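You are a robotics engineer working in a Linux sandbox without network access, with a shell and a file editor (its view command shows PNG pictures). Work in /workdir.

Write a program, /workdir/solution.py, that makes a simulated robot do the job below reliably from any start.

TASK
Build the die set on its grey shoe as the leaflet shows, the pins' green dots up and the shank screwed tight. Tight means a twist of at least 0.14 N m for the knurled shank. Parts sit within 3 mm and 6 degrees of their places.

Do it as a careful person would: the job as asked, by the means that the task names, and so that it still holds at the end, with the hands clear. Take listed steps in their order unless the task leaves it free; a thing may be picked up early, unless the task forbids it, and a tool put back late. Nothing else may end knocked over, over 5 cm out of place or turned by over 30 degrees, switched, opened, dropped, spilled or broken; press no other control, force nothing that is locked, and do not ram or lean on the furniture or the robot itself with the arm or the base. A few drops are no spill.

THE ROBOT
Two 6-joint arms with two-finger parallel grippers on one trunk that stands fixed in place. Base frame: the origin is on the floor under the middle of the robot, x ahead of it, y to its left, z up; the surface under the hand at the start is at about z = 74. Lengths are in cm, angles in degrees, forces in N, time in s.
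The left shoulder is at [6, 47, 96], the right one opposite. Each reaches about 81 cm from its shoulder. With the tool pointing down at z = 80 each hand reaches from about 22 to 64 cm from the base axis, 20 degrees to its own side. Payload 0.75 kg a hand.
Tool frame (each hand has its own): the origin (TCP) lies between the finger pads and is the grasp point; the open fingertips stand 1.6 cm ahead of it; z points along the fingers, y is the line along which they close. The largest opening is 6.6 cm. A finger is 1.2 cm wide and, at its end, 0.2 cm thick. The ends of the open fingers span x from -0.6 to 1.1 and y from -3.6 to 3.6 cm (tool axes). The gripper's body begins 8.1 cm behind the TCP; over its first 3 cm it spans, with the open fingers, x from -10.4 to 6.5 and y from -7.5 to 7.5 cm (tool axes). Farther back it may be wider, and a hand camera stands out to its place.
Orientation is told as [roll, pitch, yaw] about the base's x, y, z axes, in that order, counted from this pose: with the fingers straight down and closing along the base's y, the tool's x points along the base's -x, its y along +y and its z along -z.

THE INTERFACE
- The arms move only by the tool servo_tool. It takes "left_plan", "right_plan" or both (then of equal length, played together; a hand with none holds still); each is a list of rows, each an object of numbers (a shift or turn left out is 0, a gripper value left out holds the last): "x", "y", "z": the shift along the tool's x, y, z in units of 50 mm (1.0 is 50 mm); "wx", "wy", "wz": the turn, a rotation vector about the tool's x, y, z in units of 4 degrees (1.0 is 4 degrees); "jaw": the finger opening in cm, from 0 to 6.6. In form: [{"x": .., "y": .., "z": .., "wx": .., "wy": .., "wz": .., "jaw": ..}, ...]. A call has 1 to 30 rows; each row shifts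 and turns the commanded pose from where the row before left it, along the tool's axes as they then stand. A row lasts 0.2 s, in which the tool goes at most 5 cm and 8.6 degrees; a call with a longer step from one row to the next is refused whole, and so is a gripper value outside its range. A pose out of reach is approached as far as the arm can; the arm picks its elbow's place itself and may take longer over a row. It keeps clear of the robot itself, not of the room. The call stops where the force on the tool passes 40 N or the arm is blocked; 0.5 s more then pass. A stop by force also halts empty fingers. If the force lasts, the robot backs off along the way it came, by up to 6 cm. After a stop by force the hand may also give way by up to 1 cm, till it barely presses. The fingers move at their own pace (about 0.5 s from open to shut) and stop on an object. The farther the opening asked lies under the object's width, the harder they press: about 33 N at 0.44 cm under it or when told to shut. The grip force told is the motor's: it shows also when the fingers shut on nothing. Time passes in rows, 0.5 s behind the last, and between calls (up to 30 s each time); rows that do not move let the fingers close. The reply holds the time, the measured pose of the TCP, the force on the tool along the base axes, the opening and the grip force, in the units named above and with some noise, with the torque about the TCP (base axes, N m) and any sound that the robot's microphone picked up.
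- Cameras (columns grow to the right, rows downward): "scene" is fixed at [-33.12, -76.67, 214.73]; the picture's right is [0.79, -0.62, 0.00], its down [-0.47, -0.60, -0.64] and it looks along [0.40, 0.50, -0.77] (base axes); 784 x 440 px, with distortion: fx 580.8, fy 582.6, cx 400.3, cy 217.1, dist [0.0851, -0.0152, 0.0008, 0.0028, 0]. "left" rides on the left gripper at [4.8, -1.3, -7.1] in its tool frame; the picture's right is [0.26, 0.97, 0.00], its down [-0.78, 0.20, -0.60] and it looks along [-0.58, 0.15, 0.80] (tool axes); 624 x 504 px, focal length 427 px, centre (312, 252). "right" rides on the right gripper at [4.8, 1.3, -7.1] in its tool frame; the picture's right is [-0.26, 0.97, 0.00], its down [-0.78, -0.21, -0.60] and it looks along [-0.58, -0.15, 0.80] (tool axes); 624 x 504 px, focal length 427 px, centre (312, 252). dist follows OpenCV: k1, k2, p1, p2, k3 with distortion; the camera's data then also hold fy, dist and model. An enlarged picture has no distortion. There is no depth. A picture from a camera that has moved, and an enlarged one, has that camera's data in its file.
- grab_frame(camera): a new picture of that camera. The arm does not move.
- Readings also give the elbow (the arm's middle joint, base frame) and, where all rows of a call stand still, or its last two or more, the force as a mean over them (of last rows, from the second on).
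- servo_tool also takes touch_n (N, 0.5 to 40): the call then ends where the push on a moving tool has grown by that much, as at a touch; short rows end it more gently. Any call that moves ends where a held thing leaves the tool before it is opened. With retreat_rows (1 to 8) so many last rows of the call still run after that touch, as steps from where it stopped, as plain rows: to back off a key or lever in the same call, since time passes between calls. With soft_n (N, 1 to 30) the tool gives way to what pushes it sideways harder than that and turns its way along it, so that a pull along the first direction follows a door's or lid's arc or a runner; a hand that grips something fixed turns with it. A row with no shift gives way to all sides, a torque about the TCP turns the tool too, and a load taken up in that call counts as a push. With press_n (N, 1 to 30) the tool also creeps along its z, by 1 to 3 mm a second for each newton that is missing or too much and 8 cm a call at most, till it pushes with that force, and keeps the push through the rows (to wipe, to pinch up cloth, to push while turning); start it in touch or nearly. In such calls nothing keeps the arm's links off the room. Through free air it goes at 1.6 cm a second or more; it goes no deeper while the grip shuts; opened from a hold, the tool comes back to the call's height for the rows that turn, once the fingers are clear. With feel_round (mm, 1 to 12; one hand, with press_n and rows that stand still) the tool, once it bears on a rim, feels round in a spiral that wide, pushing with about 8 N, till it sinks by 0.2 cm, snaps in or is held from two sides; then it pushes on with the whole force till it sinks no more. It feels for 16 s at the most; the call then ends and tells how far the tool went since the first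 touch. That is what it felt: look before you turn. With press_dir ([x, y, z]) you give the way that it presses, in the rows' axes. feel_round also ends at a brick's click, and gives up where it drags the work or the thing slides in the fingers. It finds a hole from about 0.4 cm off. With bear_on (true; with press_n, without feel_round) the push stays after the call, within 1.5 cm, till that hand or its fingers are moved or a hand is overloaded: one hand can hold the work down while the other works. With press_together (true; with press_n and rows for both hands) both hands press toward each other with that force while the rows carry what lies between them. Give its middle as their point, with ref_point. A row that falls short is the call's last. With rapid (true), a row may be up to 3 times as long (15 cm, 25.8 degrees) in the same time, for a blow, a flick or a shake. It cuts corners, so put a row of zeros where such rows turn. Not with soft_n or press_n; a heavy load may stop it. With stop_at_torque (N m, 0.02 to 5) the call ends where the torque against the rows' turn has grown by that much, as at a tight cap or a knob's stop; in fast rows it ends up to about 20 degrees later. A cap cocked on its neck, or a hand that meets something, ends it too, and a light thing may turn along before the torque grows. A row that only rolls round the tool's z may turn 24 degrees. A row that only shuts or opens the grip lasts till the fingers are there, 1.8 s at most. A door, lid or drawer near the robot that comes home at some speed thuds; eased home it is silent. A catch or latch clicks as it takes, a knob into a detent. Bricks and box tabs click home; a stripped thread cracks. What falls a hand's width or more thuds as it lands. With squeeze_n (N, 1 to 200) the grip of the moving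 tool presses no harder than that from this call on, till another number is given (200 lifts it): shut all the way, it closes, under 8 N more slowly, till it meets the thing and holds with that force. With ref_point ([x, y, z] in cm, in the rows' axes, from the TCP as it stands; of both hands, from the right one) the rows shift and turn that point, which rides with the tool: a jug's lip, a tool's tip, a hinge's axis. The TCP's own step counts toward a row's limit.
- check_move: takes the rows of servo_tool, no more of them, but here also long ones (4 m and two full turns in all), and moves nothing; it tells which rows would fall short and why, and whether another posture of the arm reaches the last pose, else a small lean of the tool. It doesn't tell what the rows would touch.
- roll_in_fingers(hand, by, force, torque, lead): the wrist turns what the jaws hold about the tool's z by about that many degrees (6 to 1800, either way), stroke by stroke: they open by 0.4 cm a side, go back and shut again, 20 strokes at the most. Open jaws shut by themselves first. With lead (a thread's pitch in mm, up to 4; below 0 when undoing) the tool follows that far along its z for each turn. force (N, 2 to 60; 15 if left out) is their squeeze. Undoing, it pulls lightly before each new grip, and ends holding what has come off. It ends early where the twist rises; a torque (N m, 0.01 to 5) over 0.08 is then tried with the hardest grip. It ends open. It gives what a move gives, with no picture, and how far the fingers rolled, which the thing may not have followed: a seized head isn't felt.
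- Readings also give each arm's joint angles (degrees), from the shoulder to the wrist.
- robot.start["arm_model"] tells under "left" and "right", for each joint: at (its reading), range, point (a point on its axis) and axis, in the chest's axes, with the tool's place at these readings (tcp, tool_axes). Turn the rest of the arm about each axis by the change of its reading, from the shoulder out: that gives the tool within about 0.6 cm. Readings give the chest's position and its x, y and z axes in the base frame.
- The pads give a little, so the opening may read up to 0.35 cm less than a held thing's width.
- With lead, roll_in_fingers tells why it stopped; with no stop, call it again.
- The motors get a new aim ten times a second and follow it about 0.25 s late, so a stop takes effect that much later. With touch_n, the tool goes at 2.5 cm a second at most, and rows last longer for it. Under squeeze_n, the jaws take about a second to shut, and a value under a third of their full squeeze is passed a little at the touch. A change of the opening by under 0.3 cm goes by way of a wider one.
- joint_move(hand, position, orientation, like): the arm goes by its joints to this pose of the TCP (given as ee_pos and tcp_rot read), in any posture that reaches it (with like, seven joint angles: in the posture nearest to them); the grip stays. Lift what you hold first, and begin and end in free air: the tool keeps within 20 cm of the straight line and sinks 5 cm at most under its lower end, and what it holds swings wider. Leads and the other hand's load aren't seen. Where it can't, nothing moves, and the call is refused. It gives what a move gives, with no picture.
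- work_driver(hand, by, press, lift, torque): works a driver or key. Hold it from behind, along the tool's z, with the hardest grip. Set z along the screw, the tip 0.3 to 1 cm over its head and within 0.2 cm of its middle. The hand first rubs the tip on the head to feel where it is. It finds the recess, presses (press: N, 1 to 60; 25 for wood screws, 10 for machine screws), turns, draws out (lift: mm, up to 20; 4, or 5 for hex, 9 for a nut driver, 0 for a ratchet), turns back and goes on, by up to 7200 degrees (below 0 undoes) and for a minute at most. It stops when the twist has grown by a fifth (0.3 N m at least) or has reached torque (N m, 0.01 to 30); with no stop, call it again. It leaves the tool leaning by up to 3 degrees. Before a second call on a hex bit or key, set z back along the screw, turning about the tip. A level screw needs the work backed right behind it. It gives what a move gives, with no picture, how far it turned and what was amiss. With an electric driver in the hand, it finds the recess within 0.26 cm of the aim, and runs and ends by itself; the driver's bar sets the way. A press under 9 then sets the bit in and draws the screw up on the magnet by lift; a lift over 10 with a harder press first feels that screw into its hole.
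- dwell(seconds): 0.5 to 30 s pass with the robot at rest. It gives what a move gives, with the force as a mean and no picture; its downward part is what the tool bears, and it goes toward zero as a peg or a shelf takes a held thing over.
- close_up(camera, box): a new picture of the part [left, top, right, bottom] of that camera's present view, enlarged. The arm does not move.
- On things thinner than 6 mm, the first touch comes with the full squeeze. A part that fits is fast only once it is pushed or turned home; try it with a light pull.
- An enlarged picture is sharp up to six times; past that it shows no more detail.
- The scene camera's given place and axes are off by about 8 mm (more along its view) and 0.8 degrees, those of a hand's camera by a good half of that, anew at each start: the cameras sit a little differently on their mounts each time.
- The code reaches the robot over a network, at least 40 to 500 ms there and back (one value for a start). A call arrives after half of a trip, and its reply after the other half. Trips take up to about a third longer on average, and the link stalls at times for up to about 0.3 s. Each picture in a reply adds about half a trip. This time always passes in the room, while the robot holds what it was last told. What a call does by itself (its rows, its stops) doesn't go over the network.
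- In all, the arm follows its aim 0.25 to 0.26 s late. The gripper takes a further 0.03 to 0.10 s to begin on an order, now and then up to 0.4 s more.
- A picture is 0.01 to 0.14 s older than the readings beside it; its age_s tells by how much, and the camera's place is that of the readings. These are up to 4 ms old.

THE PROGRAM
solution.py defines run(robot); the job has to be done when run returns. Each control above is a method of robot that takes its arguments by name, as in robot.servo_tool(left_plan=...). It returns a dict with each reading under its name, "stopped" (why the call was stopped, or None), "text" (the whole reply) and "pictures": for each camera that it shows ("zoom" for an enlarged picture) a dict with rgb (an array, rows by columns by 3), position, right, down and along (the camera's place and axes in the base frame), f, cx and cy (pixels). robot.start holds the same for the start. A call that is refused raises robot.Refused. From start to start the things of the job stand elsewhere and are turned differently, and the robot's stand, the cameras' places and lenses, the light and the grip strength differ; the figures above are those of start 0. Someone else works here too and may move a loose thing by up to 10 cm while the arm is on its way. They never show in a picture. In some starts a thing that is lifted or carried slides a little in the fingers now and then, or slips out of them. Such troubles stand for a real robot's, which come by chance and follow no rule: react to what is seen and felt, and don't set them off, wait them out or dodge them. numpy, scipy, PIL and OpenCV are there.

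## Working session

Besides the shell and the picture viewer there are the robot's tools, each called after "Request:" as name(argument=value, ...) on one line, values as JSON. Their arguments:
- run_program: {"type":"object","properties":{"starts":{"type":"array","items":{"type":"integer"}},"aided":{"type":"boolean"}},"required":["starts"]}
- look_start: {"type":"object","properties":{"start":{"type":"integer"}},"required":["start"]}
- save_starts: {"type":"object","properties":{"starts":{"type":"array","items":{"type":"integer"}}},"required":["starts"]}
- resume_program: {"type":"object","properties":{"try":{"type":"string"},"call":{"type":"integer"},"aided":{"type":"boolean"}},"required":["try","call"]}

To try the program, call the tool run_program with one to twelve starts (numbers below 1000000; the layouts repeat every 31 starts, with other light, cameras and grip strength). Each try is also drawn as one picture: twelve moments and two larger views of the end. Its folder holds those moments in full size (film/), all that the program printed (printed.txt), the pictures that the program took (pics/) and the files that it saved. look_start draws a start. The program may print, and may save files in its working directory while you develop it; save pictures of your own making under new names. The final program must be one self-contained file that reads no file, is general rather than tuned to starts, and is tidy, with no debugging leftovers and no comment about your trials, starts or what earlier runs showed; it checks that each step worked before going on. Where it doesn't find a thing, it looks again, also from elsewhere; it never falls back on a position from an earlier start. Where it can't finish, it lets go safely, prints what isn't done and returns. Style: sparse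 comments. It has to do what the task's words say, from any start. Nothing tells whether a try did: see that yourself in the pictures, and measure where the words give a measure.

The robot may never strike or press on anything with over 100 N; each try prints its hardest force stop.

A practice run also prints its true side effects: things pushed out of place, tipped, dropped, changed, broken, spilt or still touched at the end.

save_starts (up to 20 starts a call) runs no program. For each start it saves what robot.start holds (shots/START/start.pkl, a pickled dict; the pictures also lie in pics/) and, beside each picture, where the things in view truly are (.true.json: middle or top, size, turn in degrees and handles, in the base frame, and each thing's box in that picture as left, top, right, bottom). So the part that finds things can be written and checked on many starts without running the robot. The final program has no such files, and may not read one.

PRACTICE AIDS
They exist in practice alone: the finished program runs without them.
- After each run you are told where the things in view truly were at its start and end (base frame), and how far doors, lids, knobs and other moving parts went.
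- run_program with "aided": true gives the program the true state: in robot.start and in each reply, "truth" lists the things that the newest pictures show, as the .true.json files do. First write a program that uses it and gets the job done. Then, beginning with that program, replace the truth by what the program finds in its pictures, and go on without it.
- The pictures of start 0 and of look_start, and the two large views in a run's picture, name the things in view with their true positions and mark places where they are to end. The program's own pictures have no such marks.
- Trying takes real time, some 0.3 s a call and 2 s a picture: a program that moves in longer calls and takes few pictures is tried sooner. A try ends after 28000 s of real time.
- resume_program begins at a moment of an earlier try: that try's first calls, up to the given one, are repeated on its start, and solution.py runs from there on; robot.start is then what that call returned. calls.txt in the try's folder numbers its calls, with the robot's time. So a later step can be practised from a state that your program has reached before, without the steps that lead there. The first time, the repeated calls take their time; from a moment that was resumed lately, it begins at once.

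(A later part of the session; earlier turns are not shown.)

```bash
cd /workdir; cat src/g_job.py
```

```text
# ---------------------------------------------------------------- the job

# The leaflet's steps: the part, its seat on the shoe and the heights above it at which it has to find a way in.
STEPS = [("button", (0, ROW_Y, 1.6), (0.9,)), ("post", (0, POST_Y, 1.4), (1.1,))]
STEPS += [(kind, (x, ROW_Y, z), (entry,)) for kind, z, entry in (("pin", 0.5, 2.0), ("spring", 2.5, 5.2), ("bush", 4.7, 3.0))
          for x in (PIN_X, -PIN_X)]
STEPS += [("plate", (0, ROW_Y, 5.25), (2.45, 1.45)), ("punch", (0, ROW_Y, 3.85), (3.7,)), ("shank", (0, ROW_Y, 7.3), (1.5,))]
PITCH, SHANK_HOME, TIGHT = 0.15, 6.7, 0.2
PARK = (27, 45, 108)
SURVEY = {"left": [(26, 42), (42, 38), (42, 14), (26, 16)], "right": [(26, -24), (42, -22), (36, -6), (24, -2)]}


class Job:
    def __init__(self, robot):
        self.robot = robot
        self.arms = [Arm(robot, "left"), Arm(robot, "right")]
        self.world = Map(self.arms)
        self.out, self.view, self.steps = None, None, list(STEPS)

    # -------- moving and looking

    def travel(self, arm, T, **options):
        """Goes up, across and down to about the pose T."""
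        if self.out not in (None, arm):
            self.park(self.out)
        self.out = arm
        goal = arm.within_reach(arm.reading_for(T))
        for step in (4.0, 2.0, 1.0, 1.0):
            stopped = arm.send(route(self.world, arm, goal), step=step, wait=1, **options)
            self.check_hold(arm)
            if not stopped and norm(gap(arm.read, goal)[:3]) < 3:
                return
        raise Trouble("the arm does not get there")

    def park(self, arm):
        self.out = arm
        self.travel(arm, pose(np.array(PARK) * [1, arm.sign, 1], DOWN))
        self.out = None

    def look(self, arm, **options):
        """Takes a picture into the map. Gives the bodies seen."""
        self.view = arm.picture()
        slid = self.world.follow_slide(self.view) if arm.held else np.zeros(6)
        seen = self.world.update(self.view, **options)
        if norm(slid[:3]) > 1.0 or norm(slid[3:]) > 10 * DEG:
            raise Trouble(f"the {arm.held.kind} has slid in the fingers")
        return seen

    def sees(self, arm, body):
        return body in self.look(arm) and quality(body) + body.fit > 1.1

    def survey(self):
        views = []
        self.park(self.arms[1])
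        for arm in self.arms:
            own = []
            for xy in SURVEY[arm.side]:
                self.travel(arm, pose([*xy, 104], hand_axes(-15 * DEG * arm.sign, -15 * DEG)), jaw=OPEN)
                own.append(arm.picture())
                if len(own) == 2:
                    arm.send([], wait=3, jaw=3.5)
                    self.world.set_mount(arm, [own[-1], arm.picture()])
            views += own
        self.world.draw_up(views)
        for xy in itertools.product((54, 30), (-25, 0, 22, 45)):
            if self.world.missing():
                self.look_at(np.r_[xy, TABLE], 30, 10)
        for body in self.world.loose:
            body.checked = True

    def look_at(self, target, distance, slant, turn=0.0, **options):
        """Looks with the nearer hand that can. Gives the bodies seen, or None if neither can."""
        def effort(arm):
            return norm(target[:2] - arm.shoulder[:2]) - (12 if arm is self.out else 0)

        holding = [arm for arm in self.arms if arm.held]
        for arm in holding or sorted(self.arms, key=effort):
            T = view_pose(self.world, arm, target, distance, slant, turn)
            if T is not None:
                self.travel(arm, T, jaw=None if arm.held else OPEN)
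                return self.look(arm, **options)
        return None

    def seats(self, kind):
        """The poses in which a part of that kind may sit in a hole or on a pin."""
        poses = [shoe.T @ pose(seat) for k, seat, _ in self.steps[:2] if k == kind for shoe in self.world.of("shoe")]
        return poses + self.world.holder_seats(kind)

    def examine(self, kind, at):
        """Looks closely from several sides at what may be the part, and maps it once two looks agree."""
        earlier, blanks = [], 0
        for turn in (35, -35, 0, 70, -70, 15, -15):
            if self.look_at(at, 14 + 1.2 * SHAPES[kind].span, 25, turn, enough=1) is None:
                continue
            body = identify(self.view, kind, self.view.project(at), self.world.bodies, self.seats(kind))
            dbg(' examine', kind, body.middle, lean_of(body.T) / DEG, quality(body), tru(self, body))
            if quality(body) < 0.42 or norm(body.middle - at) > 4 + body.shape.span:
                blanks += 1
                if blanks > 1 + len(earlier):
                    break
                continue
            for other in earlier:
                along = body.T[:3, 2] @ other.T[:3, 2]
                alike = (abs(along) if kind == "spring" else along) > 0.97 and norm(body.middle - other.middle) < 0.9
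                if alike and quality(body) + quality(other) > 1.1:
                    self.world.lay(body)
                    return True
            at, earlier = body.middle, earlier + [body]
        return False

    def hunt(self, kind, near, everywhere=True):
        """Looks for a missing part, first round the place given, then all over the bench."""
        world, tried = self.world, []
        spots = sorted(itertools.product((26, 42, 58), range(-32, 60, 17)), key=lambda xy: norm(xy - near))
        sights = [(near, 15, 0, 0.7), (near, 15, 70, 0.7)] + [(xy, 10, 0, 0.7) for xy in spots]
        sights += [(xy, 30, -40, 0.55) for xy in [near] + spots]
        for xy, slant, turn, enough in sights if everywhere else sights[:4]:
            count = len(world.of(kind))
            if self.look_at(np.r_[xy, TABLE], 30, slant, turn, enough=enough) is None:
                continue
            if kind not in GRIPS:
                if len(world.of(kind)) > count:
                    return
                continue
            view, guesses = self.view, [b for b in world.of(kind) if not b.checked]
            for body in guesses:
                world.forget(body)
            pixels = [view.project(Body(kind, T).middle) for T in self.seats(kind) if view.shows(T[None, :3, 3])[0]]
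            pixels += strangers(view, kind, world.bodies, world.leaflet)
            guesses += [identify(view, kind, uv, world.bodies, self.seats(kind)) for uv in pixels]
            for body in sorted(guesses, key=lambda b: 0.02 * norm(b.xy - near) - quality(b)):
                fresh = not any(norm(body.xy - p) < 2.5 and e == enough for p, e in tried)
                if fresh and quality(body) > 0.7 * enough:
                    tried.append((body.xy, enough))
                    if self.examine(kind, body.middle):
                        return

    def take_stock(self, kind):
        """Finds again what has gone from its place, and gives the loose parts of that kind."""
        world = self.world
        for body in [b for b in world.loose if b.kind in GRIPS and not b.checked]:
            world.lose(body)
        for other in world.missing():
            needed = other in ("shoe", kind) and not world.of(other)
            if other in world.missing() and (needed or other in world.lost):
                self.hunt(other, world.lost.get(other, np.array([42.0, 10.0])), needed)
                if other not in world.missing() or not needed:
                    world.lost.pop(other, None)
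        return world.of(kind) if world.shoe else []

    # -------- picking and placing

    def holding_turn(self, arm, body, T, hold):
        turn = stance(self.world, arm, body, T, hold, slack=1.5)[1]
        if turn is None:
            raise Trouble(f"the {body.kind} cannot be held there")
        return turn

    def check_hold(self, arm):
        body = arm.held
        if body and arm.jaw < 0.6:
            body.T, arm.held = arm.tool @ arm.grip, None
            self.world.lose(body)
            raise Trouble(f"the {body.kind} has slipped out of the hand")

    def pick(self, arm, body, hold):
        world, grip, turn = self.world, hold.grip, self.holding_turn(arm, body, body.T, hold)
        over = body.hull[:, 2].max() - apply(body.T @ turn @ inv(grip), PAD)[2] + 0.4

        def above(height):
            return drawn_back(body.T @ turn @ inv(grip), height)

        self.travel(arm, above(over + 5), jaw=opening_at(world, arm, body, above(0), hold.width))
        for height, doubt in ((over + 1.2, 0.4), (0.7, 0.2)):
            world.loosen(body, spread_of(doubt, yaw=2))
            if not self.sees(arm, body):
                world.lose(body)
                raise Trouble(f"the {body.kind} is not where it was")
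            arm.settle(above(height), within=0.2, rise=0.35, tries=6)
        if not arm.settle(above(0), within=0.1, rise=0.1) and norm(gap(arm.tool, above(0))[:3]) > 0.3:
            arm.wary += 0.7
            self.back_off(arm, body, hold.width)
            raise Trouble(f"the hand does not get to the {body.kind}")
        arm.send([], wait=3, jaw=0.0)
        if not -0.45 - 0.4 * (lean_of(body.T) > 0.3) < arm.jaw - hold.width < 0.25 + 0.5 * (lean_of(body.T) > 0.3):
            self.back_off(arm, body, hold.width)
            world.lose(body)
            raise Trouble(f"the fingers did not close on the {body.kind}")
        start, arm.held = arm.tool, body
        arm.grip = inv(start) @ body.T @ turn
        arm.grip[1, 3] -= apply(arm.grip, apply(inv(grip), PAD))[1]
        world.enter(body, SLIDE + spread_of(0.1, 0.1, 3, 3) * (lean_of(body.T) > DEG))
        X = np.vstack([body.hull, body.T[:3, 3]])
        caught = [h for h in np.arange(0.3, 7, 0.45) if room_for(world, X + max(0.3, h - 0.6) * UP, body).min() < 0.1]
        for height in caught + [max(caught + [1.5]) + 2]:
            arm.edge_to(shifted(start, height * UP), arm.grip[:3, 3])
            self.check_hold(arm)
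        self.look(arm)

    def put(self, arm, place, entries=()):
        """Sets the held part down at place(), threading it in at each entry's height above that."""
        body = arm.held
        turn = self.holding_turn(arm, body, place(), Hold(arm.grip, arm.jaw, False))

        def at(height):
            return shifted(place() @ turn @ inv(arm.grip), height * UP)

        def height():
            return (arm.tool @ arm.grip)[2, 3] - place()[2, 3]

        def sink(to, **options):
            stopped = arm.edge_to(at(to), arm.grip[:3, 3], touching=True, **options)
            self.check_hold(arm)
            dbg('  sink', options.get('push'), options.get('stir'), (inv(place()) @ arm.tool @ arm.grip)[:3, 3], (inv(place()) @ arm.tool @ arm.grip)[:2, 2] * 57, arm.force[2])
            return not stopped

        def lower(floor, patience):
            stuck, lowest = 0, height()
            while stuck <= patience and height() > floor + 0.15:
                z = height()
                stride = 0.45 if any(0 < entry - z < 0.6 for entry in entries) else 0.9
                if not sink(z if stuck else max(z - stride, floor - 0.1), push=stuck and 1.5 + stuck, stir=0.3 * (stuck > 1)):
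                    break
                stuck, lowest = (0, height()) if height() < lowest - 0.15 else (stuck + 1, lowest)

        def thread_in(entry, aside):
            foot = arm.grip[:3, 3]
            arm.settle(shifted(at(entry - 0.05), aside - 0.35 * arm.swoop(foot)), foot, within=0.05)
            dbg(' entry', (inv(place()) @ arm.tool @ arm.grip)[:3, 3], (inv(place()) @ arm.tool @ arm.grip)[:2, 2] * 57, arm.force[2])
            return any(sink(entry - 0.3, using=SHOULDER, push=push) and height() < entry - 0.2 for push in (0, 1.5, 3))

        top = max(entries, default=0.0)
        self.travel(arm, at(top + 4))
        self.look(arm)
        for attempt in range(8):
            arm.settle(at(top + 1.1), arm.grip[:3, 3], within=0.2, rise=0.35, tries=6)
            if norm(gap(arm.tool, at(top + 1.1))[:3]) > 1.0:
                arm.wary += 0.7
                raise Trouble(f"the hand does not get there with the {body.kind}")
            self.look(arm)
            self.check_hold(arm)
            aside = rot_z(2.4 * attempt) @ [0.09 * (attempt > 1), 0, 0]
            if all(thread_in(entry, aside) for entry in entries):
                lower(0, 3 if entries else 1)
                sink(height(), push=2.0)
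                self.look(arm)
                dbg(' home', attempt, height(), lean_of(body.T) / DEG, arm.force[2], tru(self, body))
                home = height() < max(0.3, min(entries, default=0) - 0.8) and lean_of(inv(place()) @ body.T) < 6 * DEG
                if home or attempt and not entries:
                    return self.release(arm)
            for z in np.arange(height() + 0.4, top + 0.6, 0.5):
                arm.edge_to(at(z), arm.grip[:3, 3])
        raise Trouble(f"the {body.kind} does not go in")

    def release(self, arm):
        body = arm.held
        arm.edge_to(arm.tool, touching=True)
        body.T, arm.held = arm.tool @ arm.grip, None
        self.world.enter(body, spread_of(0.7, 0.7, 2, 2 if body.shape.box else 0))
        self.back_off(arm, body, arm.jaw)

    def back_off(self, arm, body, width):
        arm.send([], wait=3, jaw=opening_at(self.world, arm, body, arm.tool, width))
        arm.edge_to(drawn_back(arm.tool, 3.5), step=1.5)

    def set_down(self, arm, T):
        body = arm.held
        self.put(arm, lambda: T)
        self.world.lay(body)
        if propped(body) > 0.3 or not self.sees(arm, body):
            self.world.lose(body)

    def empty_hands(self):
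        """Sets a held part down close by: upright if it can be, or else as it hangs."""
        for arm in (arm for arm in self.arms if arm.held):
            body, hold = arm.held, Hold(arm.grip, arm.jaw, False)
            body.T = arm.tool @ arm.grip
            spots = sorted(free_spots(self.world, body, arm, arm)[:150], key=lambda T: norm(T[:2, 3] - body.xy))
            spots += [shifted(body.T, [*(T[:2, 3] - body.xy), TABLE - body.hull[:, 2].min()]) for T in spots]
            T = next((T for T in spots if stance(self.world, arm, body, T, hold)[0] < 40), None)
            if T is None:
                raise Trouble(f"there is no room to put the {body.kind} down")
            self.set_down(arm, T)

    def sits(self, body, seat, arm=None):
        """Whether the part is seen in that seat, at once from the arm given or else from elsewhere."""
        for turn in [None] * bool(arm) + [0, 50, -50]:
            seen = self.look(arm) if turn is None else self.look_at(body.middle, 17, 40, turn) or []
            if body not in self.world.loose or not self.world.shoe:
                break
            off = inv(self.world.shoe.T @ seat) @ body.T
            top = apply(off, body.shape.height * UP) - (body.shape.height + 0.1) * UP
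            dbg(' sits', body in seen, top, round(lean_of(off) / DEG, 1), round(quality(body), 2), tru(self, body))
            if body in seen and quality(body) > 0.6 and norm(top[:2]) < 0.35 and abs(top[2]) < 0.3 and lean_of(off) < 4 * DEG:
                self.world.build_in(body, seat)
                return True
        return False

    def advance(self, bodies):
        """Takes one of the parts a stage nearer to its seat. Gives the step that this completes, if any."""
        world, (kind, seat, entries) = self.world, self.steps[0]
        for step, body in itertools.product(self.steps[:2], bodies):
            there = step[0] == kind and norm(body.middle - Body(kind, world.shoe.T @ pose(step[1])).middle) < 0.9
            if there and self.sits(body, pose(step[1])):
                return step
        goal = world.shoe.T @ pose(seat)
        bodies = sorted(world.of(kind), key=lambda b: -norm(b.middle - self.arms[0].shoulder) - 30 * b.hull[:, 2].min())
        for slack, body in itertools.product((0.0, 1.0), bodies):
            carry = Planner(world, body, slack).next_carry(goal)
            if carry:
                break
        else:
            raise Trouble(f"no hand can take the {kind}")
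        dbg('=====', kind, carry.arm.side, round(np.arctan2(-carry.hold.grip[0, 2], -carry.hold.grip[2, 2]) / DEG), 'm' * carry.hold.makeshift, slack, body.xy, round(lean_of(body.T) / DEG), '->', carry.goal[:3, 3], round(lean_of(carry.goal) / DEG), round(carry.cost))
        self.pick(carry.arm, body, carry.hold)
        if carry.goal is not goal:
            return self.set_down(carry.arm, carry.goal)
        shoe = world.shoe
        self.put(carry.arm, lambda: shoe.T @ pose(seat), entries)
        return self.steps[0] if self.sits(body, pose(seat), carry.arm) else world.lose(body)

    def build_next(self):
        kind, last = self.steps[0][0], "it does not stay there"
        for _ in range(12):
            try:
                self.empty_hands()
                bodies = self.take_stock(kind)
                if not bodies:
                    last = "it or the shoe is not to be found"
                    break
                done = self.advance(bodies)
                if done:
                    return self.steps.remove(done)
            except Trouble as trouble:
                dbg('TROUBLE', trouble)
                last = trouble
        raise Trouble(f"the {kind} did not get to its place: {last}")

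    # -------- screwing

    def around_shank(self, arm, roll, height=0.0):
        """The tool's pose round the knurl with the wrist rolled so far: upright, or as nearly so as the arm reaches."""
        knurl = apply(self.world.built[-1].T, (GRIPS["shank"][0][0] + height) * UP)
        for lean in np.arange(0, 15, 0.25) * DEG:
            R = hand_axes(arm.heading_to(knurl), lean)
            T = pose(knurl - TIP_Z * R[:, 2], R)
            q = arm.joints(arm.reading_for(T))
            if q[2] > 27 * DEG:
                break
        return T @ pose(0, rot_z(roll - q[5]))

    def close_in_on_shank(self, arm, roll, height):
        self.look(arm)
        T = self.around_shank(arm, roll, height)
        arm.settle(T, np.zeros(3), within=0.2 if height else 0.09, rise=0.35 if height else 0.2)
        if norm(gap(arm.tool, T)[:3] * [1, 1, 0.4]) > 0.4 + 0.3 * height:
            raise Trouble("the hand does not get to the shank")

    def stroke(self, arm, snug):
        """Grips the shank and turns it on. Gives whether it has got snug or, if it was that, tight."""
        body, width, start = self.world.built[-1], GRIPS["shank"][0][1], -(20 if snug else 130) * DEG
        arm.roll(start - 6 * DEG - arm.joints(arm.read)[5])
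        self.close_in_on_shank(arm, start, 0.0)
        if snug:
            arm.roll(4 * DEG)
            friction = arm.twist()
        arm.send([], wait=3, jaw=0.0)
        if abs(arm.jaw - width) > 0.3:
            raise Trouble("the fingers did not close on the shank")
        if snug:
            twists = [0.0]
            while len(twists) < 11 and sum(t > TIGHT for t in twists) < 3 and twists[-1] < 1.45 * TIGHT and arm.jaw > width - 0.25:
                arm.roll(3 * DEG, touching=True)
                twists.append(arm.twist() - friction)
            dbg(' twist', np.array(twists), friction, arm.jaw)
            done = np.mean(sorted(twists)[-2:]) > TIGHT
        else:
            done = bool(arm.roll(-2 * start, 9 * DEG, touching=True, stop_at_torque=0.08))
        body.seat[2, 3] = max(SHANK_HOME, body.seat[2, 3] - PITCH * (arm.joints(arm.read)[5] - start) / (2 * np.pi))
        dbg(' stroke', body.seat[2, 3], snug, done, arm.jaw, arm.reply['left_finger_force'], arm.force, tru(self, body))
        arm.send([], wait=3, jaw=width + WIDE)
        return done

    def screw_down(self, arm):
        """Turns the shank stroke by stroke till the wrist feels it tight."""
        opening, snug = GRIPS["shank"][0][1] + WIDE, False
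        self.travel(arm, self.around_shank(arm, 0, 8), jaw=opening)
        try:
            for height in (4.5, 0.5):
                self.close_in_on_shank(arm, 0, height)
            for _ in range(12):
                was_snug, snug = snug, self.stroke(arm, snug)
                if was_snug and snug:
                    return
            raise Trouble("its twist does not rise")
        finally:
            arm.send([], wait=3, jaw=opening)
            arm.edge_to(self.around_shank(arm, arm.joints(arm.read)[5], 5), step=1.5)

    def tighten(self):
        arm, shank, last = self.arms[0], self.world.built[-1], "it is not seen to sit on the plate"
        for _ in range(3):
            try:
                self.screw_down(arm)
                shank.seat[2, 3] = SHANK_HOME
                if self.sees(arm, shank):
                    dbg(' screwed', tru(self, shank))
                    return
            except Trouble as trouble:
                dbg('TROUBLE', trouble)
                last = trouble
        raise Trouble(f"the shank does not get tight: {last}")

    def withdraw(self):
        """Lets go of what is still held and takes the hands away."""
        try:
            self.empty_hands()
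        except Trouble as trouble:
            print("Could not put a part down:", trouble)
        if self.out:
            self.park(self.out)


def run(robot):
    job = Job(robot)
    try:
        job.survey()
        while job.steps:
            job.build_next()
        job.tighten()
        print("The die set is built and its shank is tight.")
    except (Trouble, robot.Refused) as trouble:
        undone = [step[0] for step in job.steps] + ["tightening the shank"]
        print(f"Stopped, as {trouble}. Not done: {', '.join(undone)}.")
    try:
        job.withdraw()
    except (Trouble, robot.Refused) as trouble:
        print("Could not take the hands away:", trouble)
```

```bash
cd /workdir; cat src/a_geometry.py src/b_shapes.py src/c_view.py
```

```text
"""Builds the die set: finds the parts with the hand cameras and sets them in one by one."""
import collections
import copy
import itertools

import cv2
import numpy as np

DEG = np.pi / 180
UP = np.array([0.0, 0.0, 1.0])
DOWN = np.diag([-1.0, 1.0, -1.0])
TABLE = 74.0


class Trouble(Exception):
    """A step did not work out."""


# ---------------------------------------------------------------- geometry

def norm(v):
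    return np.linalg.norm(v, axis=-1)


def unit(v):
    v = np.asarray(v, float)
    return v / np.maximum(norm(v), 1e-12)[..., None]


def rot(v):
    return cv2.Rodrigues(np.array(v, float))[0]


def turn_of(R):
    return cv2.Rodrigues(np.ascontiguousarray(R[:3, :3]))[0].ravel()


def rot_y(a):
    return rot([0, a, 0])


def rot_z(a):
    return rot([0, 0, a])


def swing(a, b):
    """The shortest rotation that takes the direction a to b."""
    c = np.cross(a, b)
    return rot(unit(c) * np.arctan2(norm(c), np.dot(a, b)))


def wrap(a, period=2 * np.pi):
    return (a + period / 2) % period - period / 2


def pose(p, R=None):
    T = np.eye(4)
    T[:3, 3] = p
    if R is not None:
        T[:3, :3] = R
    return T


def inv(T):
    return pose(-T[:3, :3].T @ T[:3, 3], T[:3, :3].T)


def apply(T, X):
    return np.asarray(X, float) @ T[:3, :3].T + T[:3, 3]


def shifted(T, d):
    return pose(T[:3, 3] + d, T[:3, :3])


def nudged(T, d):
    """T shifted by d[:3] and turned about its own origin by d[3:]."""
    return pose(T[:3, 3] + d[:3], rot(d[3:6]) @ T[:3, :3])


def gap(A, B):
    """The nudge that takes A to B."""
    return np.r_[B[:3, 3] - A[:3, 3], turn_of(B[:3, :3] @ A[:3, :3].T)]


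def yaw_of(T):
    return np.arctan2(T[1, 0], T[0, 0])


def lean_of(T):
    return np.arccos(np.clip(T[2, 2], -1, 1))


def hand_axes(heading, lean=0.0):
    """Fingers down, leaning outward along the heading, closing level."""
    return rot_z(heading) @ rot_y(-lean) @ DOWN


# ---------------------------------------------------------------- the parts

class Shape:
    """A part, upright, with its origin in the middle of its foot.

    drums: (r, z0, z1); box: (half length, half width, height); bores: (x, y, r, floor);
    rings: round edges (x, y, r, z[, fillet]); patch: a ring (r0, r1, z) of the part's colour;
    flank: the first drum's colour; lying: by how many degrees the part leans when it lies on its side;
    marks: discs (x, y, r, z) within which it may show further edges.
    """

    def __init__(self, colour, patch, drums=(), box=None, bores=(), rings=(), flank=None, lying=90, marks=()):
        self.colour, self.patch, self.drums = colour, patch, drums
        self.box, self.bores, self.rings = box, bores, rings
        self.flank, self.lying, self.marks = flank or colour, lying, marks
        self.height = max([d[2] for d in drums] + [box[2] if box else 0])
        self.radius = np.hypot(*box[:2]) if box else max(d[0] for d in drums)
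        self.span = np.hypot(self.radius, self.height / 2)
        hull = [(r * np.cos(a), r * np.sin(a), z) for r, z0, z1 in drums
                for z in np.linspace(z0, z1, 2 + int(z1 - z0) // 2) for a in np.arange(12) * 30 * DEG]
        if box:
            hull += itertools.product(np.linspace(-box[0], box[0], 9), (-box[1], 0, box[1]), (0, box[2]))
        self.hull = np.array(hull)

    def resting(self, xy, level=TABLE, lean=0.0, yaw=0.0):
        """Its pose with the middle over xy and the lowest point on that level."""
        R = rot_z(yaw) @ rot_y(lean)
        return pose([*(xy - R[:2, 2] * self.height / 2), level - (self.hull @ R[2]).min()], R)

    def distance(self, X):
        """About how far the points lie outside the part, bores filled."""
        r, z = np.hypot(X[..., 0], X[..., 1]), X[..., 2]
        outs = [(r - R, np.maximum(z0 - z, z - z1)) for R, z0, z1 in self.drums]
        if self.box:
            a, b, h = self.box
            outs.append((np.maximum(abs(X[..., 0]) - a, abs(X[..., 1]) - b), np.maximum(-z, z - h)))
        return np.min([np.maximum(*out) for out in outs], axis=0)

    def holds(self, X, grow):
        inside = self.distance(X) < grow
        for x, y, r, floor in self.bores:
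            inside &= (np.hypot(X[..., 0] - x, X[..., 1] - y) > r - grow) | (X[..., 2] < floor + grow)
        return inside

    def edges(self, eye, step):
        """Points and tangents along each edge or outline that may show from the eye."""
        found = []

        def line(a, b):
            a, b = np.array(a, float), np.array(b, float)
            n = max(2, int(norm(b - a) / step))
            found.append((a + (b - a) * ((np.arange(n) + 0.5) / n)[:, None], np.tile(unit(b - a), (n, 1))))

        for x, y, r, z, *fillet in self.rings:
            phi = np.linspace(0, 2 * np.pi, max(12, int(2 * np.pi * r / step)), endpoint=False)
            out = np.c_[np.cos(phi), np.sin(phi), 0 * phi]
            X, along = r * out + [x, y, z], np.cross(UP, out)
            if fillet:
                n = unit(np.cross(along, X - eye))
                n *= np.sign((n * (out + UP)).sum(1))[:, None]
                rim = (n[:, 2] > 0) & ((n * out).sum(1) > 0)
                X, along = (X + fillet[0] * n)[rim], along[rim]
            found.append((X, along))
        for r, z0, z1 in (d for d in self.drums if d[2] - d[1] > 0.7):
            half = np.arccos(min(1.0, r / (np.hypot(*eye[:2]) + 1e-9)))
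            for phi in np.arctan2(eye[1], eye[0]) + np.array([half, -half]):
                line([r * np.cos(phi), r * np.sin(phi), z0 + 0.1], [r * np.cos(phi), r * np.sin(phi), z1 - 0.1])
        if self.box:
            a, b, h = self.box
            corners = np.array([(a, b), (-a, b), (-a, -b), (a, -b)])
            facing = [eye[1] > b, eye[0] < -a, eye[1] < -b, eye[0] > a]
            for i, (p, q) in enumerate(zip(corners, np.roll(corners, -1, 0))):
                line([*p, h], [*q, h])
                if facing[i]:
                    line([*p, 0.03], [*q, 0.03])
                if facing[i] or facing[i - 1]:
                    line([*p, 0.1], [*p, h - 0.1])
        return found

    def patch_points(self):
        r0, r1, z = self.patch
        k = np.arange(90)
        r = np.sqrt(r0 ** 2 + (r1 ** 2 - r0 ** 2) * (k + 0.5) / len(k))
        X = np.c_[r * np.cos(2.4 * k), r * np.sin(2.4 * k), np.full(len(k), z)]
        return X[self.holds(X - 0.2 * UP, -0.1)] if self.box else X

    def flank_points(self):
        r, z0, z1 = self.drums[0]
        k = np.arange(90)
        return np.c_[r * np.cos(2.4 * k), r * np.sin(2.4 * k), z0 + (z1 - z0) * (k + 0.5) / len(k)]


PIN_X, ROW_Y, POST_Y = 5.6, 1.7, -3.1
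SHOE_BORES = [(-PIN_X, ROW_Y, 1.1, 0.5), (PIN_X, ROW_Y, 1.1, 0.5), (0, ROW_Y, 1.21, 1.5), (0, POST_Y, 0.59, 1.3)]
SHAPES = {
    "shoe": Shape("slate", (0, 9, 2.45), box=(8.48, 4.98, 2.45), bores=SHOE_BORES,
                  rings=[(x, y, r, 2.36) for x, y, r, _ in SHOE_BORES]),
    "holder": Shape("white", (0, 9, 3.96), box=(9.0, 2.5, 3.96), bores=[(0, 0, 0.64, 1.0)],
                    rings=[(0, 0, 0.64, 3.89)], marks=[(-6, 0, 1.3, 3.96), (6, 0, 1.3, 3.96)]),
    "plate": Shape("steel", (1.5, 8, 1.36), box=(8.0, 2.5, 1.36), drums=[(1.3, 1.4, 2.26)],
                   bores=[(-PIN_X, 0, 1.51, -1), (PIN_X, 0, 1.51, -1), (0, 0, 0.55, -1)],
                   rings=[(-PIN_X, 0, 1.51, 1.27), (PIN_X, 0, 1.51, 1.27), (0, 0, 0.55, 2.19), (0, 0, 1.3, 2.24)]),
    "button": Shape("steel", (0.6, 1.4, 2.0), drums=[(1.49, 0.9, 1.98), (1.19, 0, 0.9)], bores=[(0, 0, 0.41, -1)],
                    rings=[(0, 0, 1.47, 1.96), (0, 0, 1.49, 0.91), (0, 0, 0.41, 1.92), (0, 0, 1.17, 0.05),
                           (0, 0, 0.41, 0.02)], flank="sheen"),
    "post": Shape("red", (0, 0.8, 3.3), drums=[(0.89, 1.1, 3.26), (0.58, 0, 1.1)],
                  rings=[(0, 0, 0.87, 3.22), (0, 0, 0.88, 1.14), (0, 0, 0.55, 0.05)]),
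    "pin": Shape("green", (0, 0.38, 7.2), drums=[(1.09, 0, 6.65), (0.6, 6.65, 7.2)], flank="sheen",
                 rings=[(0, 0, 0.47, 7.19), (0, 0, 1.08, 0.05), (0, 0, 0.58, 6.66, 0.5), (0, 0, 1.1, 1.75)]),
    "spring": Shape("blue", (1.25, 1.6, 2.2), drums=[(1.66, 0, 2.18)], bores=[(0, 0, 1.2, -1)],
                    rings=[(0, 0, 1.67, 2.15), (0, 0, 1.19, 2.17), (0, 0, 1.65, 0.02), (0, 0, 1.22, 0.03)]),
    "bush": Shape("brass", (1.15, 1.45, 2.0), drums=[(1.83, 0, 0.48), (1.49, 0.48, 1.9)], bores=[(0, 0, 1.11, -1)],
                  rings=[(0, 0, 1.47, 1.84), (0, 0, 1.11, 1.9), (0, 0, 1.83, 0.45), (0, 0, 1.82, 0.03),
                         (0, 0, 1.11, 0.11)], lying=103.5),
    "punch": Shape("black", (0, 0.8, 4.9), drums=[(0.89, 3.74, 4.87), (0.58, 1.4, 3.74), (0.39, 0, 1.4)],
                   rings=[(0, 0, 0.88, 4.84), (0, 0, 0.87, 3.76), (0, 0, 0.57, 1.44), (0, 0, 0.39, 0.02)], lying=82.5),
    "shank": Shape("black", (0, 0.9, 4.85), drums=[(1.77, 0, 2.62), (0.97, 2.62, 4.83)],
                   rings=[(0, 0, 0.96, 4.78), (0, 0, 1.76, 2.59), (0, 0, 1.76, 0.08), (0, 0, 1.45, 0)], lying=110),
}


class Body:
    """A part with its pose T, its slot in the map's state and, once built in, its seat on the shoe."""

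    def __init__(self, kind, T):
        self.kind, self.shape, self.T = kind, SHAPES[kind], T
        self.slot, self.seat = None, None
        self.score, self.fit, self.misses, self.checked = 0.0, 0.0, 0, False

    @property
    def xy(self):
        return self.middle[:2]

    @property
    def middle(self):
        return apply(self.T, [0, 0, self.shape.height / 2])

    @property
    def hull(self):
        return apply(self.T, self.shape.hull)

    @property
    def glints(self):
        """Whether it lies on the bench with highlights that outshine its outline."""
        return self.kind in ("pin", "button", "punch") and abs(self.T[2, 2]) < 0.6 and self.middle[2] < TABLE + 2.8

    def finish(self):
        """The colour by which it is known as it stands or lies, and points of it that have that colour."""
        if lean_of(self.T) < 35 * DEG or self.shape.box:
            return self.shape.colour, self.shape.patch_points()
        return self.shape.flank, self.shape.flank_points()

    def distance(self, X):
        return self.shape.distance(apply(inv(self.T), X))

    def turned(self, angle):
        """Its pose after a turn about the upright through its middle."""
        return pose(self.middle, rot_z(angle)) @ shifted(self.T, -self.middle)

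    def reversed(self):
        """Its pose with the two ends changed over."""
        return self.T @ pose(self.shape.height * UP, DOWN)

    def hides(self, eye, X, grow):
        """Which of the points it covers, seen from the eye."""
        reach = self.shape.span + 0.3
        ray, hidden = unit(eye - X), np.zeros(len(X), bool)
        nearest = ((self.middle - X) * ray).sum(1)
        half = np.sqrt(np.maximum(reach ** 2 - norm(X + ray * nearest[:, None] - self.middle) ** 2, 0))
        near = (half > 0) & (nearest + half > 0.1)
        if near.any():
            start, end = np.maximum(nearest - half, 0.08)[near], (nearest + half)[near]
            t = start[:, None] + (end - start)[:, None] * np.linspace(0, 1, 28) ** 1.6
            P = X[near, None] + ray[near, None] * t[..., None]
            hidden[near] = self.shape.holds(apply(inv(self.T), P), grow).any(1)
        return hidden


# ---------------------------------------------------------------- pictures

TIP_Z = 1.62
PAD = np.array([0.24, 0.0, TIP_Z - 0.3])
# A finger's outline, with y counted outward from its tip's inner edge.
FINGER_LINES = np.array([[(-0.25, 0, TIP_Z), (0.72, 0, TIP_Z)], [(-1.92, 0.45, -3), (-0.25, 0, TIP_Z)],
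                         [(0.72, 0.22, TIP_Z), (1.46, 1.78, -2)]])
# The finger's faces as rows (a, b, c, d): inside, a x + b y + c (z - TIP_Z) + d < 0.
FINGER_FACES = np.array([(0, 0, 1, 0), (0, -1, -0.097, 0), (0, 1, 0.44, -0.22),
                         (-1, 0, 0.362, -0.25), (1, 0, 0.225, -0.72)])


def ramp(x, a, b):
    return np.clip((x - a) / (b - a), 0, 1)


def sample(image, uv):
    uv = uv.astype(np.float32)
    return cv2.remap(image, uv[..., 0], uv[..., 1], cv2.INTER_LINEAR, borderMode=cv2.BORDER_REPLICATE)


class View:
    """A hand camera's picture, with the best guess T of where the camera was."""

    def __init__(self, picture, mount, jaw, tint=None):
        self.rgb = cv2.GaussianBlur(picture["rgb"].astype(np.float32), (0, 0), 0.8)
        self.f, self.centre = picture["f"], np.array([picture["cx"], picture["cy"]]) - 0.5
        self.size = np.array(self.rgb.shape[1::-1])
        u, _, v = np.linalg.svd(np.array([picture["right"], picture["down"], picture["along"]], float).T)
        self.told = pose(picture["position"], u @ v)
        self.T, self.mount, self.jaw = self.told, mount, jaw
        hue = np.log(self.rgb + 8)
        self.tones = {False: np.log(self.rgb + 25), True: 2.5 * hue - 2.4 * hue.mean(2, keepdims=True)}
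        self.tint = self.bench_tint(tint)
        self.colours, self.grains, self.heed = {}, {}, np.ones(self.rgb.shape[:2], np.float32)

    @property
    def eye(self):
        return self.T[:3, 3]

    @property
    def tool(self):
        return self.T @ inv(self.mount)

    def chroma(self):
        r, g, b = np.log(self.rgb + 6).transpose(2, 0, 1)
        return np.dstack([r - g, b - g, g])

    def bench_tint(self, earlier):
        """The bench's chroma and brightness, against which all colours are judged."""
        c = self.chroma()[::4, ::4].reshape(-1, 3)
        green = (c[:, 0] + c[:, 1] < -0.24) & (c[:, 0] + c[:, 1] > -0.8) & (c[:, 2] > 3.9)
        green &= abs(c[:, 0] - c[:, 1]) < 0.6
        if green.mean() < 0.04 and earlier is not None:
            return earlier
        return np.median(c[green] if green.any() else c, axis=0)

    def colour(self, name):
        """How much each pixel looks like the named finish, from 0 to 1."""
        if not self.colours:
            a, b, light = (self.chroma() - self.tint).astype(np.float32).transpose(2, 0, 1)
            grey = ramp(a + b, 0.16, 0.3) * ramp(abs(a - b), 0.55, 0.35) * ramp(a + b, 1.1, 0.85)
            self.colours = {
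                "blue": ramp(b - a, 0.45, 0.75) * ramp(b, 0.25, 0.45),
                "red": ramp(a, 0.6, 0.85) * ramp(b, -0.2, 0.0),
                "brass": ramp(a - b, 0.25, 0.5) * ramp(a, 0.12, 0.25) * ramp(b, 0.1, -0.05),
                "green": ramp(-a, 0.08, 0.25) * ramp(b, 0.15, 0.03),
                "black": ramp(light, -0.25, -0.55) * ramp(abs(a - b), 0.55, 0.35) * ramp(a + b, 0.05, 0.2),
                "slate": grey * ramp(light, 0.3, 0.0) * ramp(light, -1.9, -1.5) * ramp(b - a, -0.08, 0.0),
                "white": grey * ramp(light, -0.3, 0.0),
                "steel": grey * ramp(light, -1.0, -0.6),
                "sheen": ramp(a + b, 0.05, 0.16) * ramp(abs(a - b), 0.5, 0.3) * ramp(light, -1.0, -0.6),
                "bench": ramp(np.hypot(a, b), 0.2, 0.12) * ramp(light, -1.3, -0.9),
            }
        return self.colours[name]

    def project(self, X):
        c = apply(inv(self.T), X)
        return self.f * c[..., :2] / np.maximum(c[..., 2:], 0.5) + self.centre

    def depth(self, X):
        return (X - self.eye) @ self.T[:3, 2]

    def on_level(self, uv, z):
        """Where the pixels' rays meet the height z."""
        uv = (np.asarray(uv, float) - self.centre) / self.f
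        ray = np.concatenate([uv, np.ones_like(uv[..., :1])], -1) @ self.T[:3, :3].T
        return self.eye + ray * (z - self.eye[2]) / np.minimum(ray[..., 2:], -0.05)

    def shows(self, X, margin=0.08):
        """Which points lie in the picture and not behind a finger."""
        uv = self.project(X)
        seen = (uv > 3).all(1) & (uv < self.size - 4).all(1) & (self.depth(X) > 1)
        eye, P = self.mount[:3, 3], apply(inv(self.tool), X)
        for side in (1, -1):
            a, b = ((Q * [1, side, 1] - [0, self.jaw / 2, TIP_Z]) @ FINGER_FACES[:, :3].T
                    + FINGER_FACES[:, 3] - margin for Q in (eye, P))
            t = a / np.where(abs(a - b) < 1e-9, 1e-9, a - b)
            enters, leaves = np.where(a > b, t, 0).max(1), np.where(a < b, t, 1).min(1)
            seen &= np.maximum(enters, 0) >= np.minimum(leaves, 1)
        return seen

    def visible(self, body, X, others):
        seen = self.shows(X)
        for other in [body] + [o for o in others if o is not body]:
            if seen.any():
                seen[seen] = ~other.hides(self.eye, X[seen], -0.045 if other is body else 0.03)
        return seen

    def normals(self, X, along):
        """The pixels of edge points, the edges' normals there and how little they are foreshortened."""
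        uv = self.project(X)
        t = (self.project(X + 0.01 * along) - uv) * 100
        return uv, unit(t)[:, ::-1] * [1, -1], norm(t) * self.depth(X) / self.f

    def outline(self, body, others=()):
        """The body's visible edge points and tangents, in its own axes."""
        step = np.clip(4 * self.depth(body.middle) / self.f, 0.15, 0.4) * (1.5 if body.shape.box else 1)
        X, along = map(np.vstack, zip(*body.shape.edges(apply(inv(body.T), self.eye), step)))
        W = apply(body.T, X)
        keep = self.visible(body, W, others) & (self.normals(W, along @ body.T[:3, :3].T)[2] > 0.2)
        return X[keep], along[keep]

    def find_edges(self, tone, uv, n, spread):
        """How far along each normal the likeliest edge lies, and how clear it is (0 to 1)."""
        k = np.arange(-np.ceil(2.5 * spread) - 2, np.ceil(2.5 * spread) + 2.1, 0.5)
        line, side = uv[:, None] + n[:, None] * k[:, None], (n[:, ::-1] * [1, -1])[:, None]
        profile = sum(sample(tone, line + s * side) for s in (-2, -1, 0, 1, 2)) / 5
        slope = profile[:, 3:] - profile[:, :-3]
        mean = slope.mean(2, keepdims=True)
        power = np.sqrt(mean[..., 0] ** 2 + 2 * ((slope - mean) ** 2).sum(2)) / 1.5
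        a, b, c = power[:, :-2], power[:, 1:-1], power[:, 2:]
        at = k[1:-4] + 0.75 + 0.25 * np.clip((c - a) / np.maximum(2 * b - a - c, 1e-6), -1, 1)
        merit = np.where((b >= a) & (b > c), np.maximum(b - 0.006, 0), 0) ** 0.7 * np.exp(-0.5 * (at / spread) ** 2)
        best = np.arange(len(uv)), merit.argmax(1)
        return at[best], ramp(b[best], 0.008, 0.035) * (merit[best] > 0)

    def pulls(self, body, outline, spread):
        """Weighted rows (points, gradients, misses) that draw an outline onto the picture's edges."""
        X = apply(body.T, outline[0])
        uv, n, _ = self.normals(X, outline[1] @ body.T[:3, :3].T)
        spread = max(spread, 0.12 * body.glints * self.f / self.depth(body.middle))
        miss, clear = self.find_edges(self.tones[body.glints], uv, n, spread)
        z = self.depth(X)
        g = np.c_[n, -(n * (uv - self.centre)).sum(1) / self.f] @ self.T[:3, :3].T * (self.f / z)[:, None]
        noise = np.hypot(0.25 * spread, 0.02 * self.f / z)
        fits = clear / (1 + (miss / (1.5 * noise)) ** 2) ** 2
        share = min(1.0, (36 if body.shape.box else 14) / len(X))
        w = np.sqrt(fits * share) / noise
        return X, g * w[:, None], miss * w, float(np.mean(clear * (abs(miss) < 2 * noise)))

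    def grain(self, scale, by_hue=False):
        """The picture's edges at that scale, as the cosine and sine of twice their angle."""
        if (scale, by_hue) not in self.grains:
            tone = cv2.resize(self.tones[by_hue], None, fx=scale, fy=scale, interpolation=cv2.INTER_AREA)
            gx, gy = (cv2.Sobel(tone, cv2.CV_32F, i, 1 - i) / 8 for i in (1, 0))
            xx, yy, xy = (gx * gx).mean(2), (gy * gy).mean(2), (gx * gy).mean(2)
            weight = cv2.resize(self.heed, xx.shape[::-1], interpolation=cv2.INTER_AREA) / (xx + yy + 6e-4)
            self.grains[scale, by_hue] = [(xx - yy) * weight, 2 * xy * weight]
        return self.grains[scale, by_hue]

    def without(self, known):
        """This view, blind to the edges that the known bodies explain."""
        rest, a = copy.copy(self), np.arange(16) * np.pi / 8
        rest.grains, rest.heed = {}, self.heed.copy()
        for body in (b for b in known if self.depth(b.hull).min() > 1):
            shape, patches = body.shape, [body.shape.hull]
            if shape.box:
                patches = [np.array([P - 0.3 * t, P + 0.3 * t]) for P, t in zip(*self.outline(body))]
                patches += [np.c_[x + r * np.cos(a), y + r * np.sin(a), z + 0 * a] for x, y, r, z in (*shape.rings, *shape.marks)]
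            for X in patches:
                corners = cv2.convexHull(np.rint(self.project(apply(body.T, X))).astype(np.int32))
                cv2.fillConvexPoly(rest.heed, corners, 0)
                cv2.polylines(rest.heed, [corners], True, 0, int(0.25 * self.f / self.depth(body.middle)) + 3)
        return rest

    def search(self, body, reach, others=(), turns=(0.0,), detail=None, by_hue=True):
        """Slides the body's outline and colour over the picture, up to reach pixels, at detail pixels a cm.

        Gives the best score (0 to 1), the shift in pixels and the turn about the upright.
        """
        X, along = self.outline(body, others)
        if len(X) < 8:
            return 0.0, np.zeros(2), 0.0
        finish, patch = body.finish()
        patch = patch[self.visible(body, apply(body.T, patch), others)]
        detail = detail or (7 if body.shape.box or body.glints else 13)
        scale = min(1.0, 0.05 * max(1, round(20 * detail * self.depth(body.middle) / self.f)))
        colour = cv2.resize(self.colour(finish), None, fx=scale, fy=scale, interpolation=cv2.INTER_AREA)
        r = int(reach * scale) + 1
        maps = [np.pad(m, r + 2) for m in self.grain(scale, by_hue and body.glints) + [colour]]

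        def slide(image, uv, weights):
            total = np.zeros((2 * r + 1, 2 * r + 1), np.float32)
            at = np.clip(np.rint((uv + 0.5) * scale - 0.5), -2, np.array(colour.shape[::-1]) + 1).astype(int) + 2
            for (u, v), w in zip(at, weights):
                total += w * image[v:v + 2 * r + 1, u:u + 2 * r + 1]
            return total / max(1, len(at))

        k = np.arange(-r, r + 1) / r
        far = 0.06 * (k[:, None] ** 2 + k ** 2)
        best = (-1.0, np.zeros(2), 0.0)
        for turn in turns:
            T = body.turned(turn)
            uv, n, _ = self.normals(apply(T, X), along @ T[:3, :3].T)
            score = slide(maps[0], uv, n[:, 0] ** 2 - n[:, 1] ** 2) + slide(maps[1], uv, 2 * n[:, 0] * n[:, 1])
            if len(patch) > 5:
                score *= 0.35 + 0.65 * ramp(slide(maps[2], self.project(apply(T, patch)), np.ones(len(patch))), 0, 0.6)
            v, u = np.unravel_index((score - far).argmax(), score.shape)
            if score[v, u] > best[0]:
                best = (float(score[v, u]), np.array([u - r, v - r]) / scale, turn)
        return best
```

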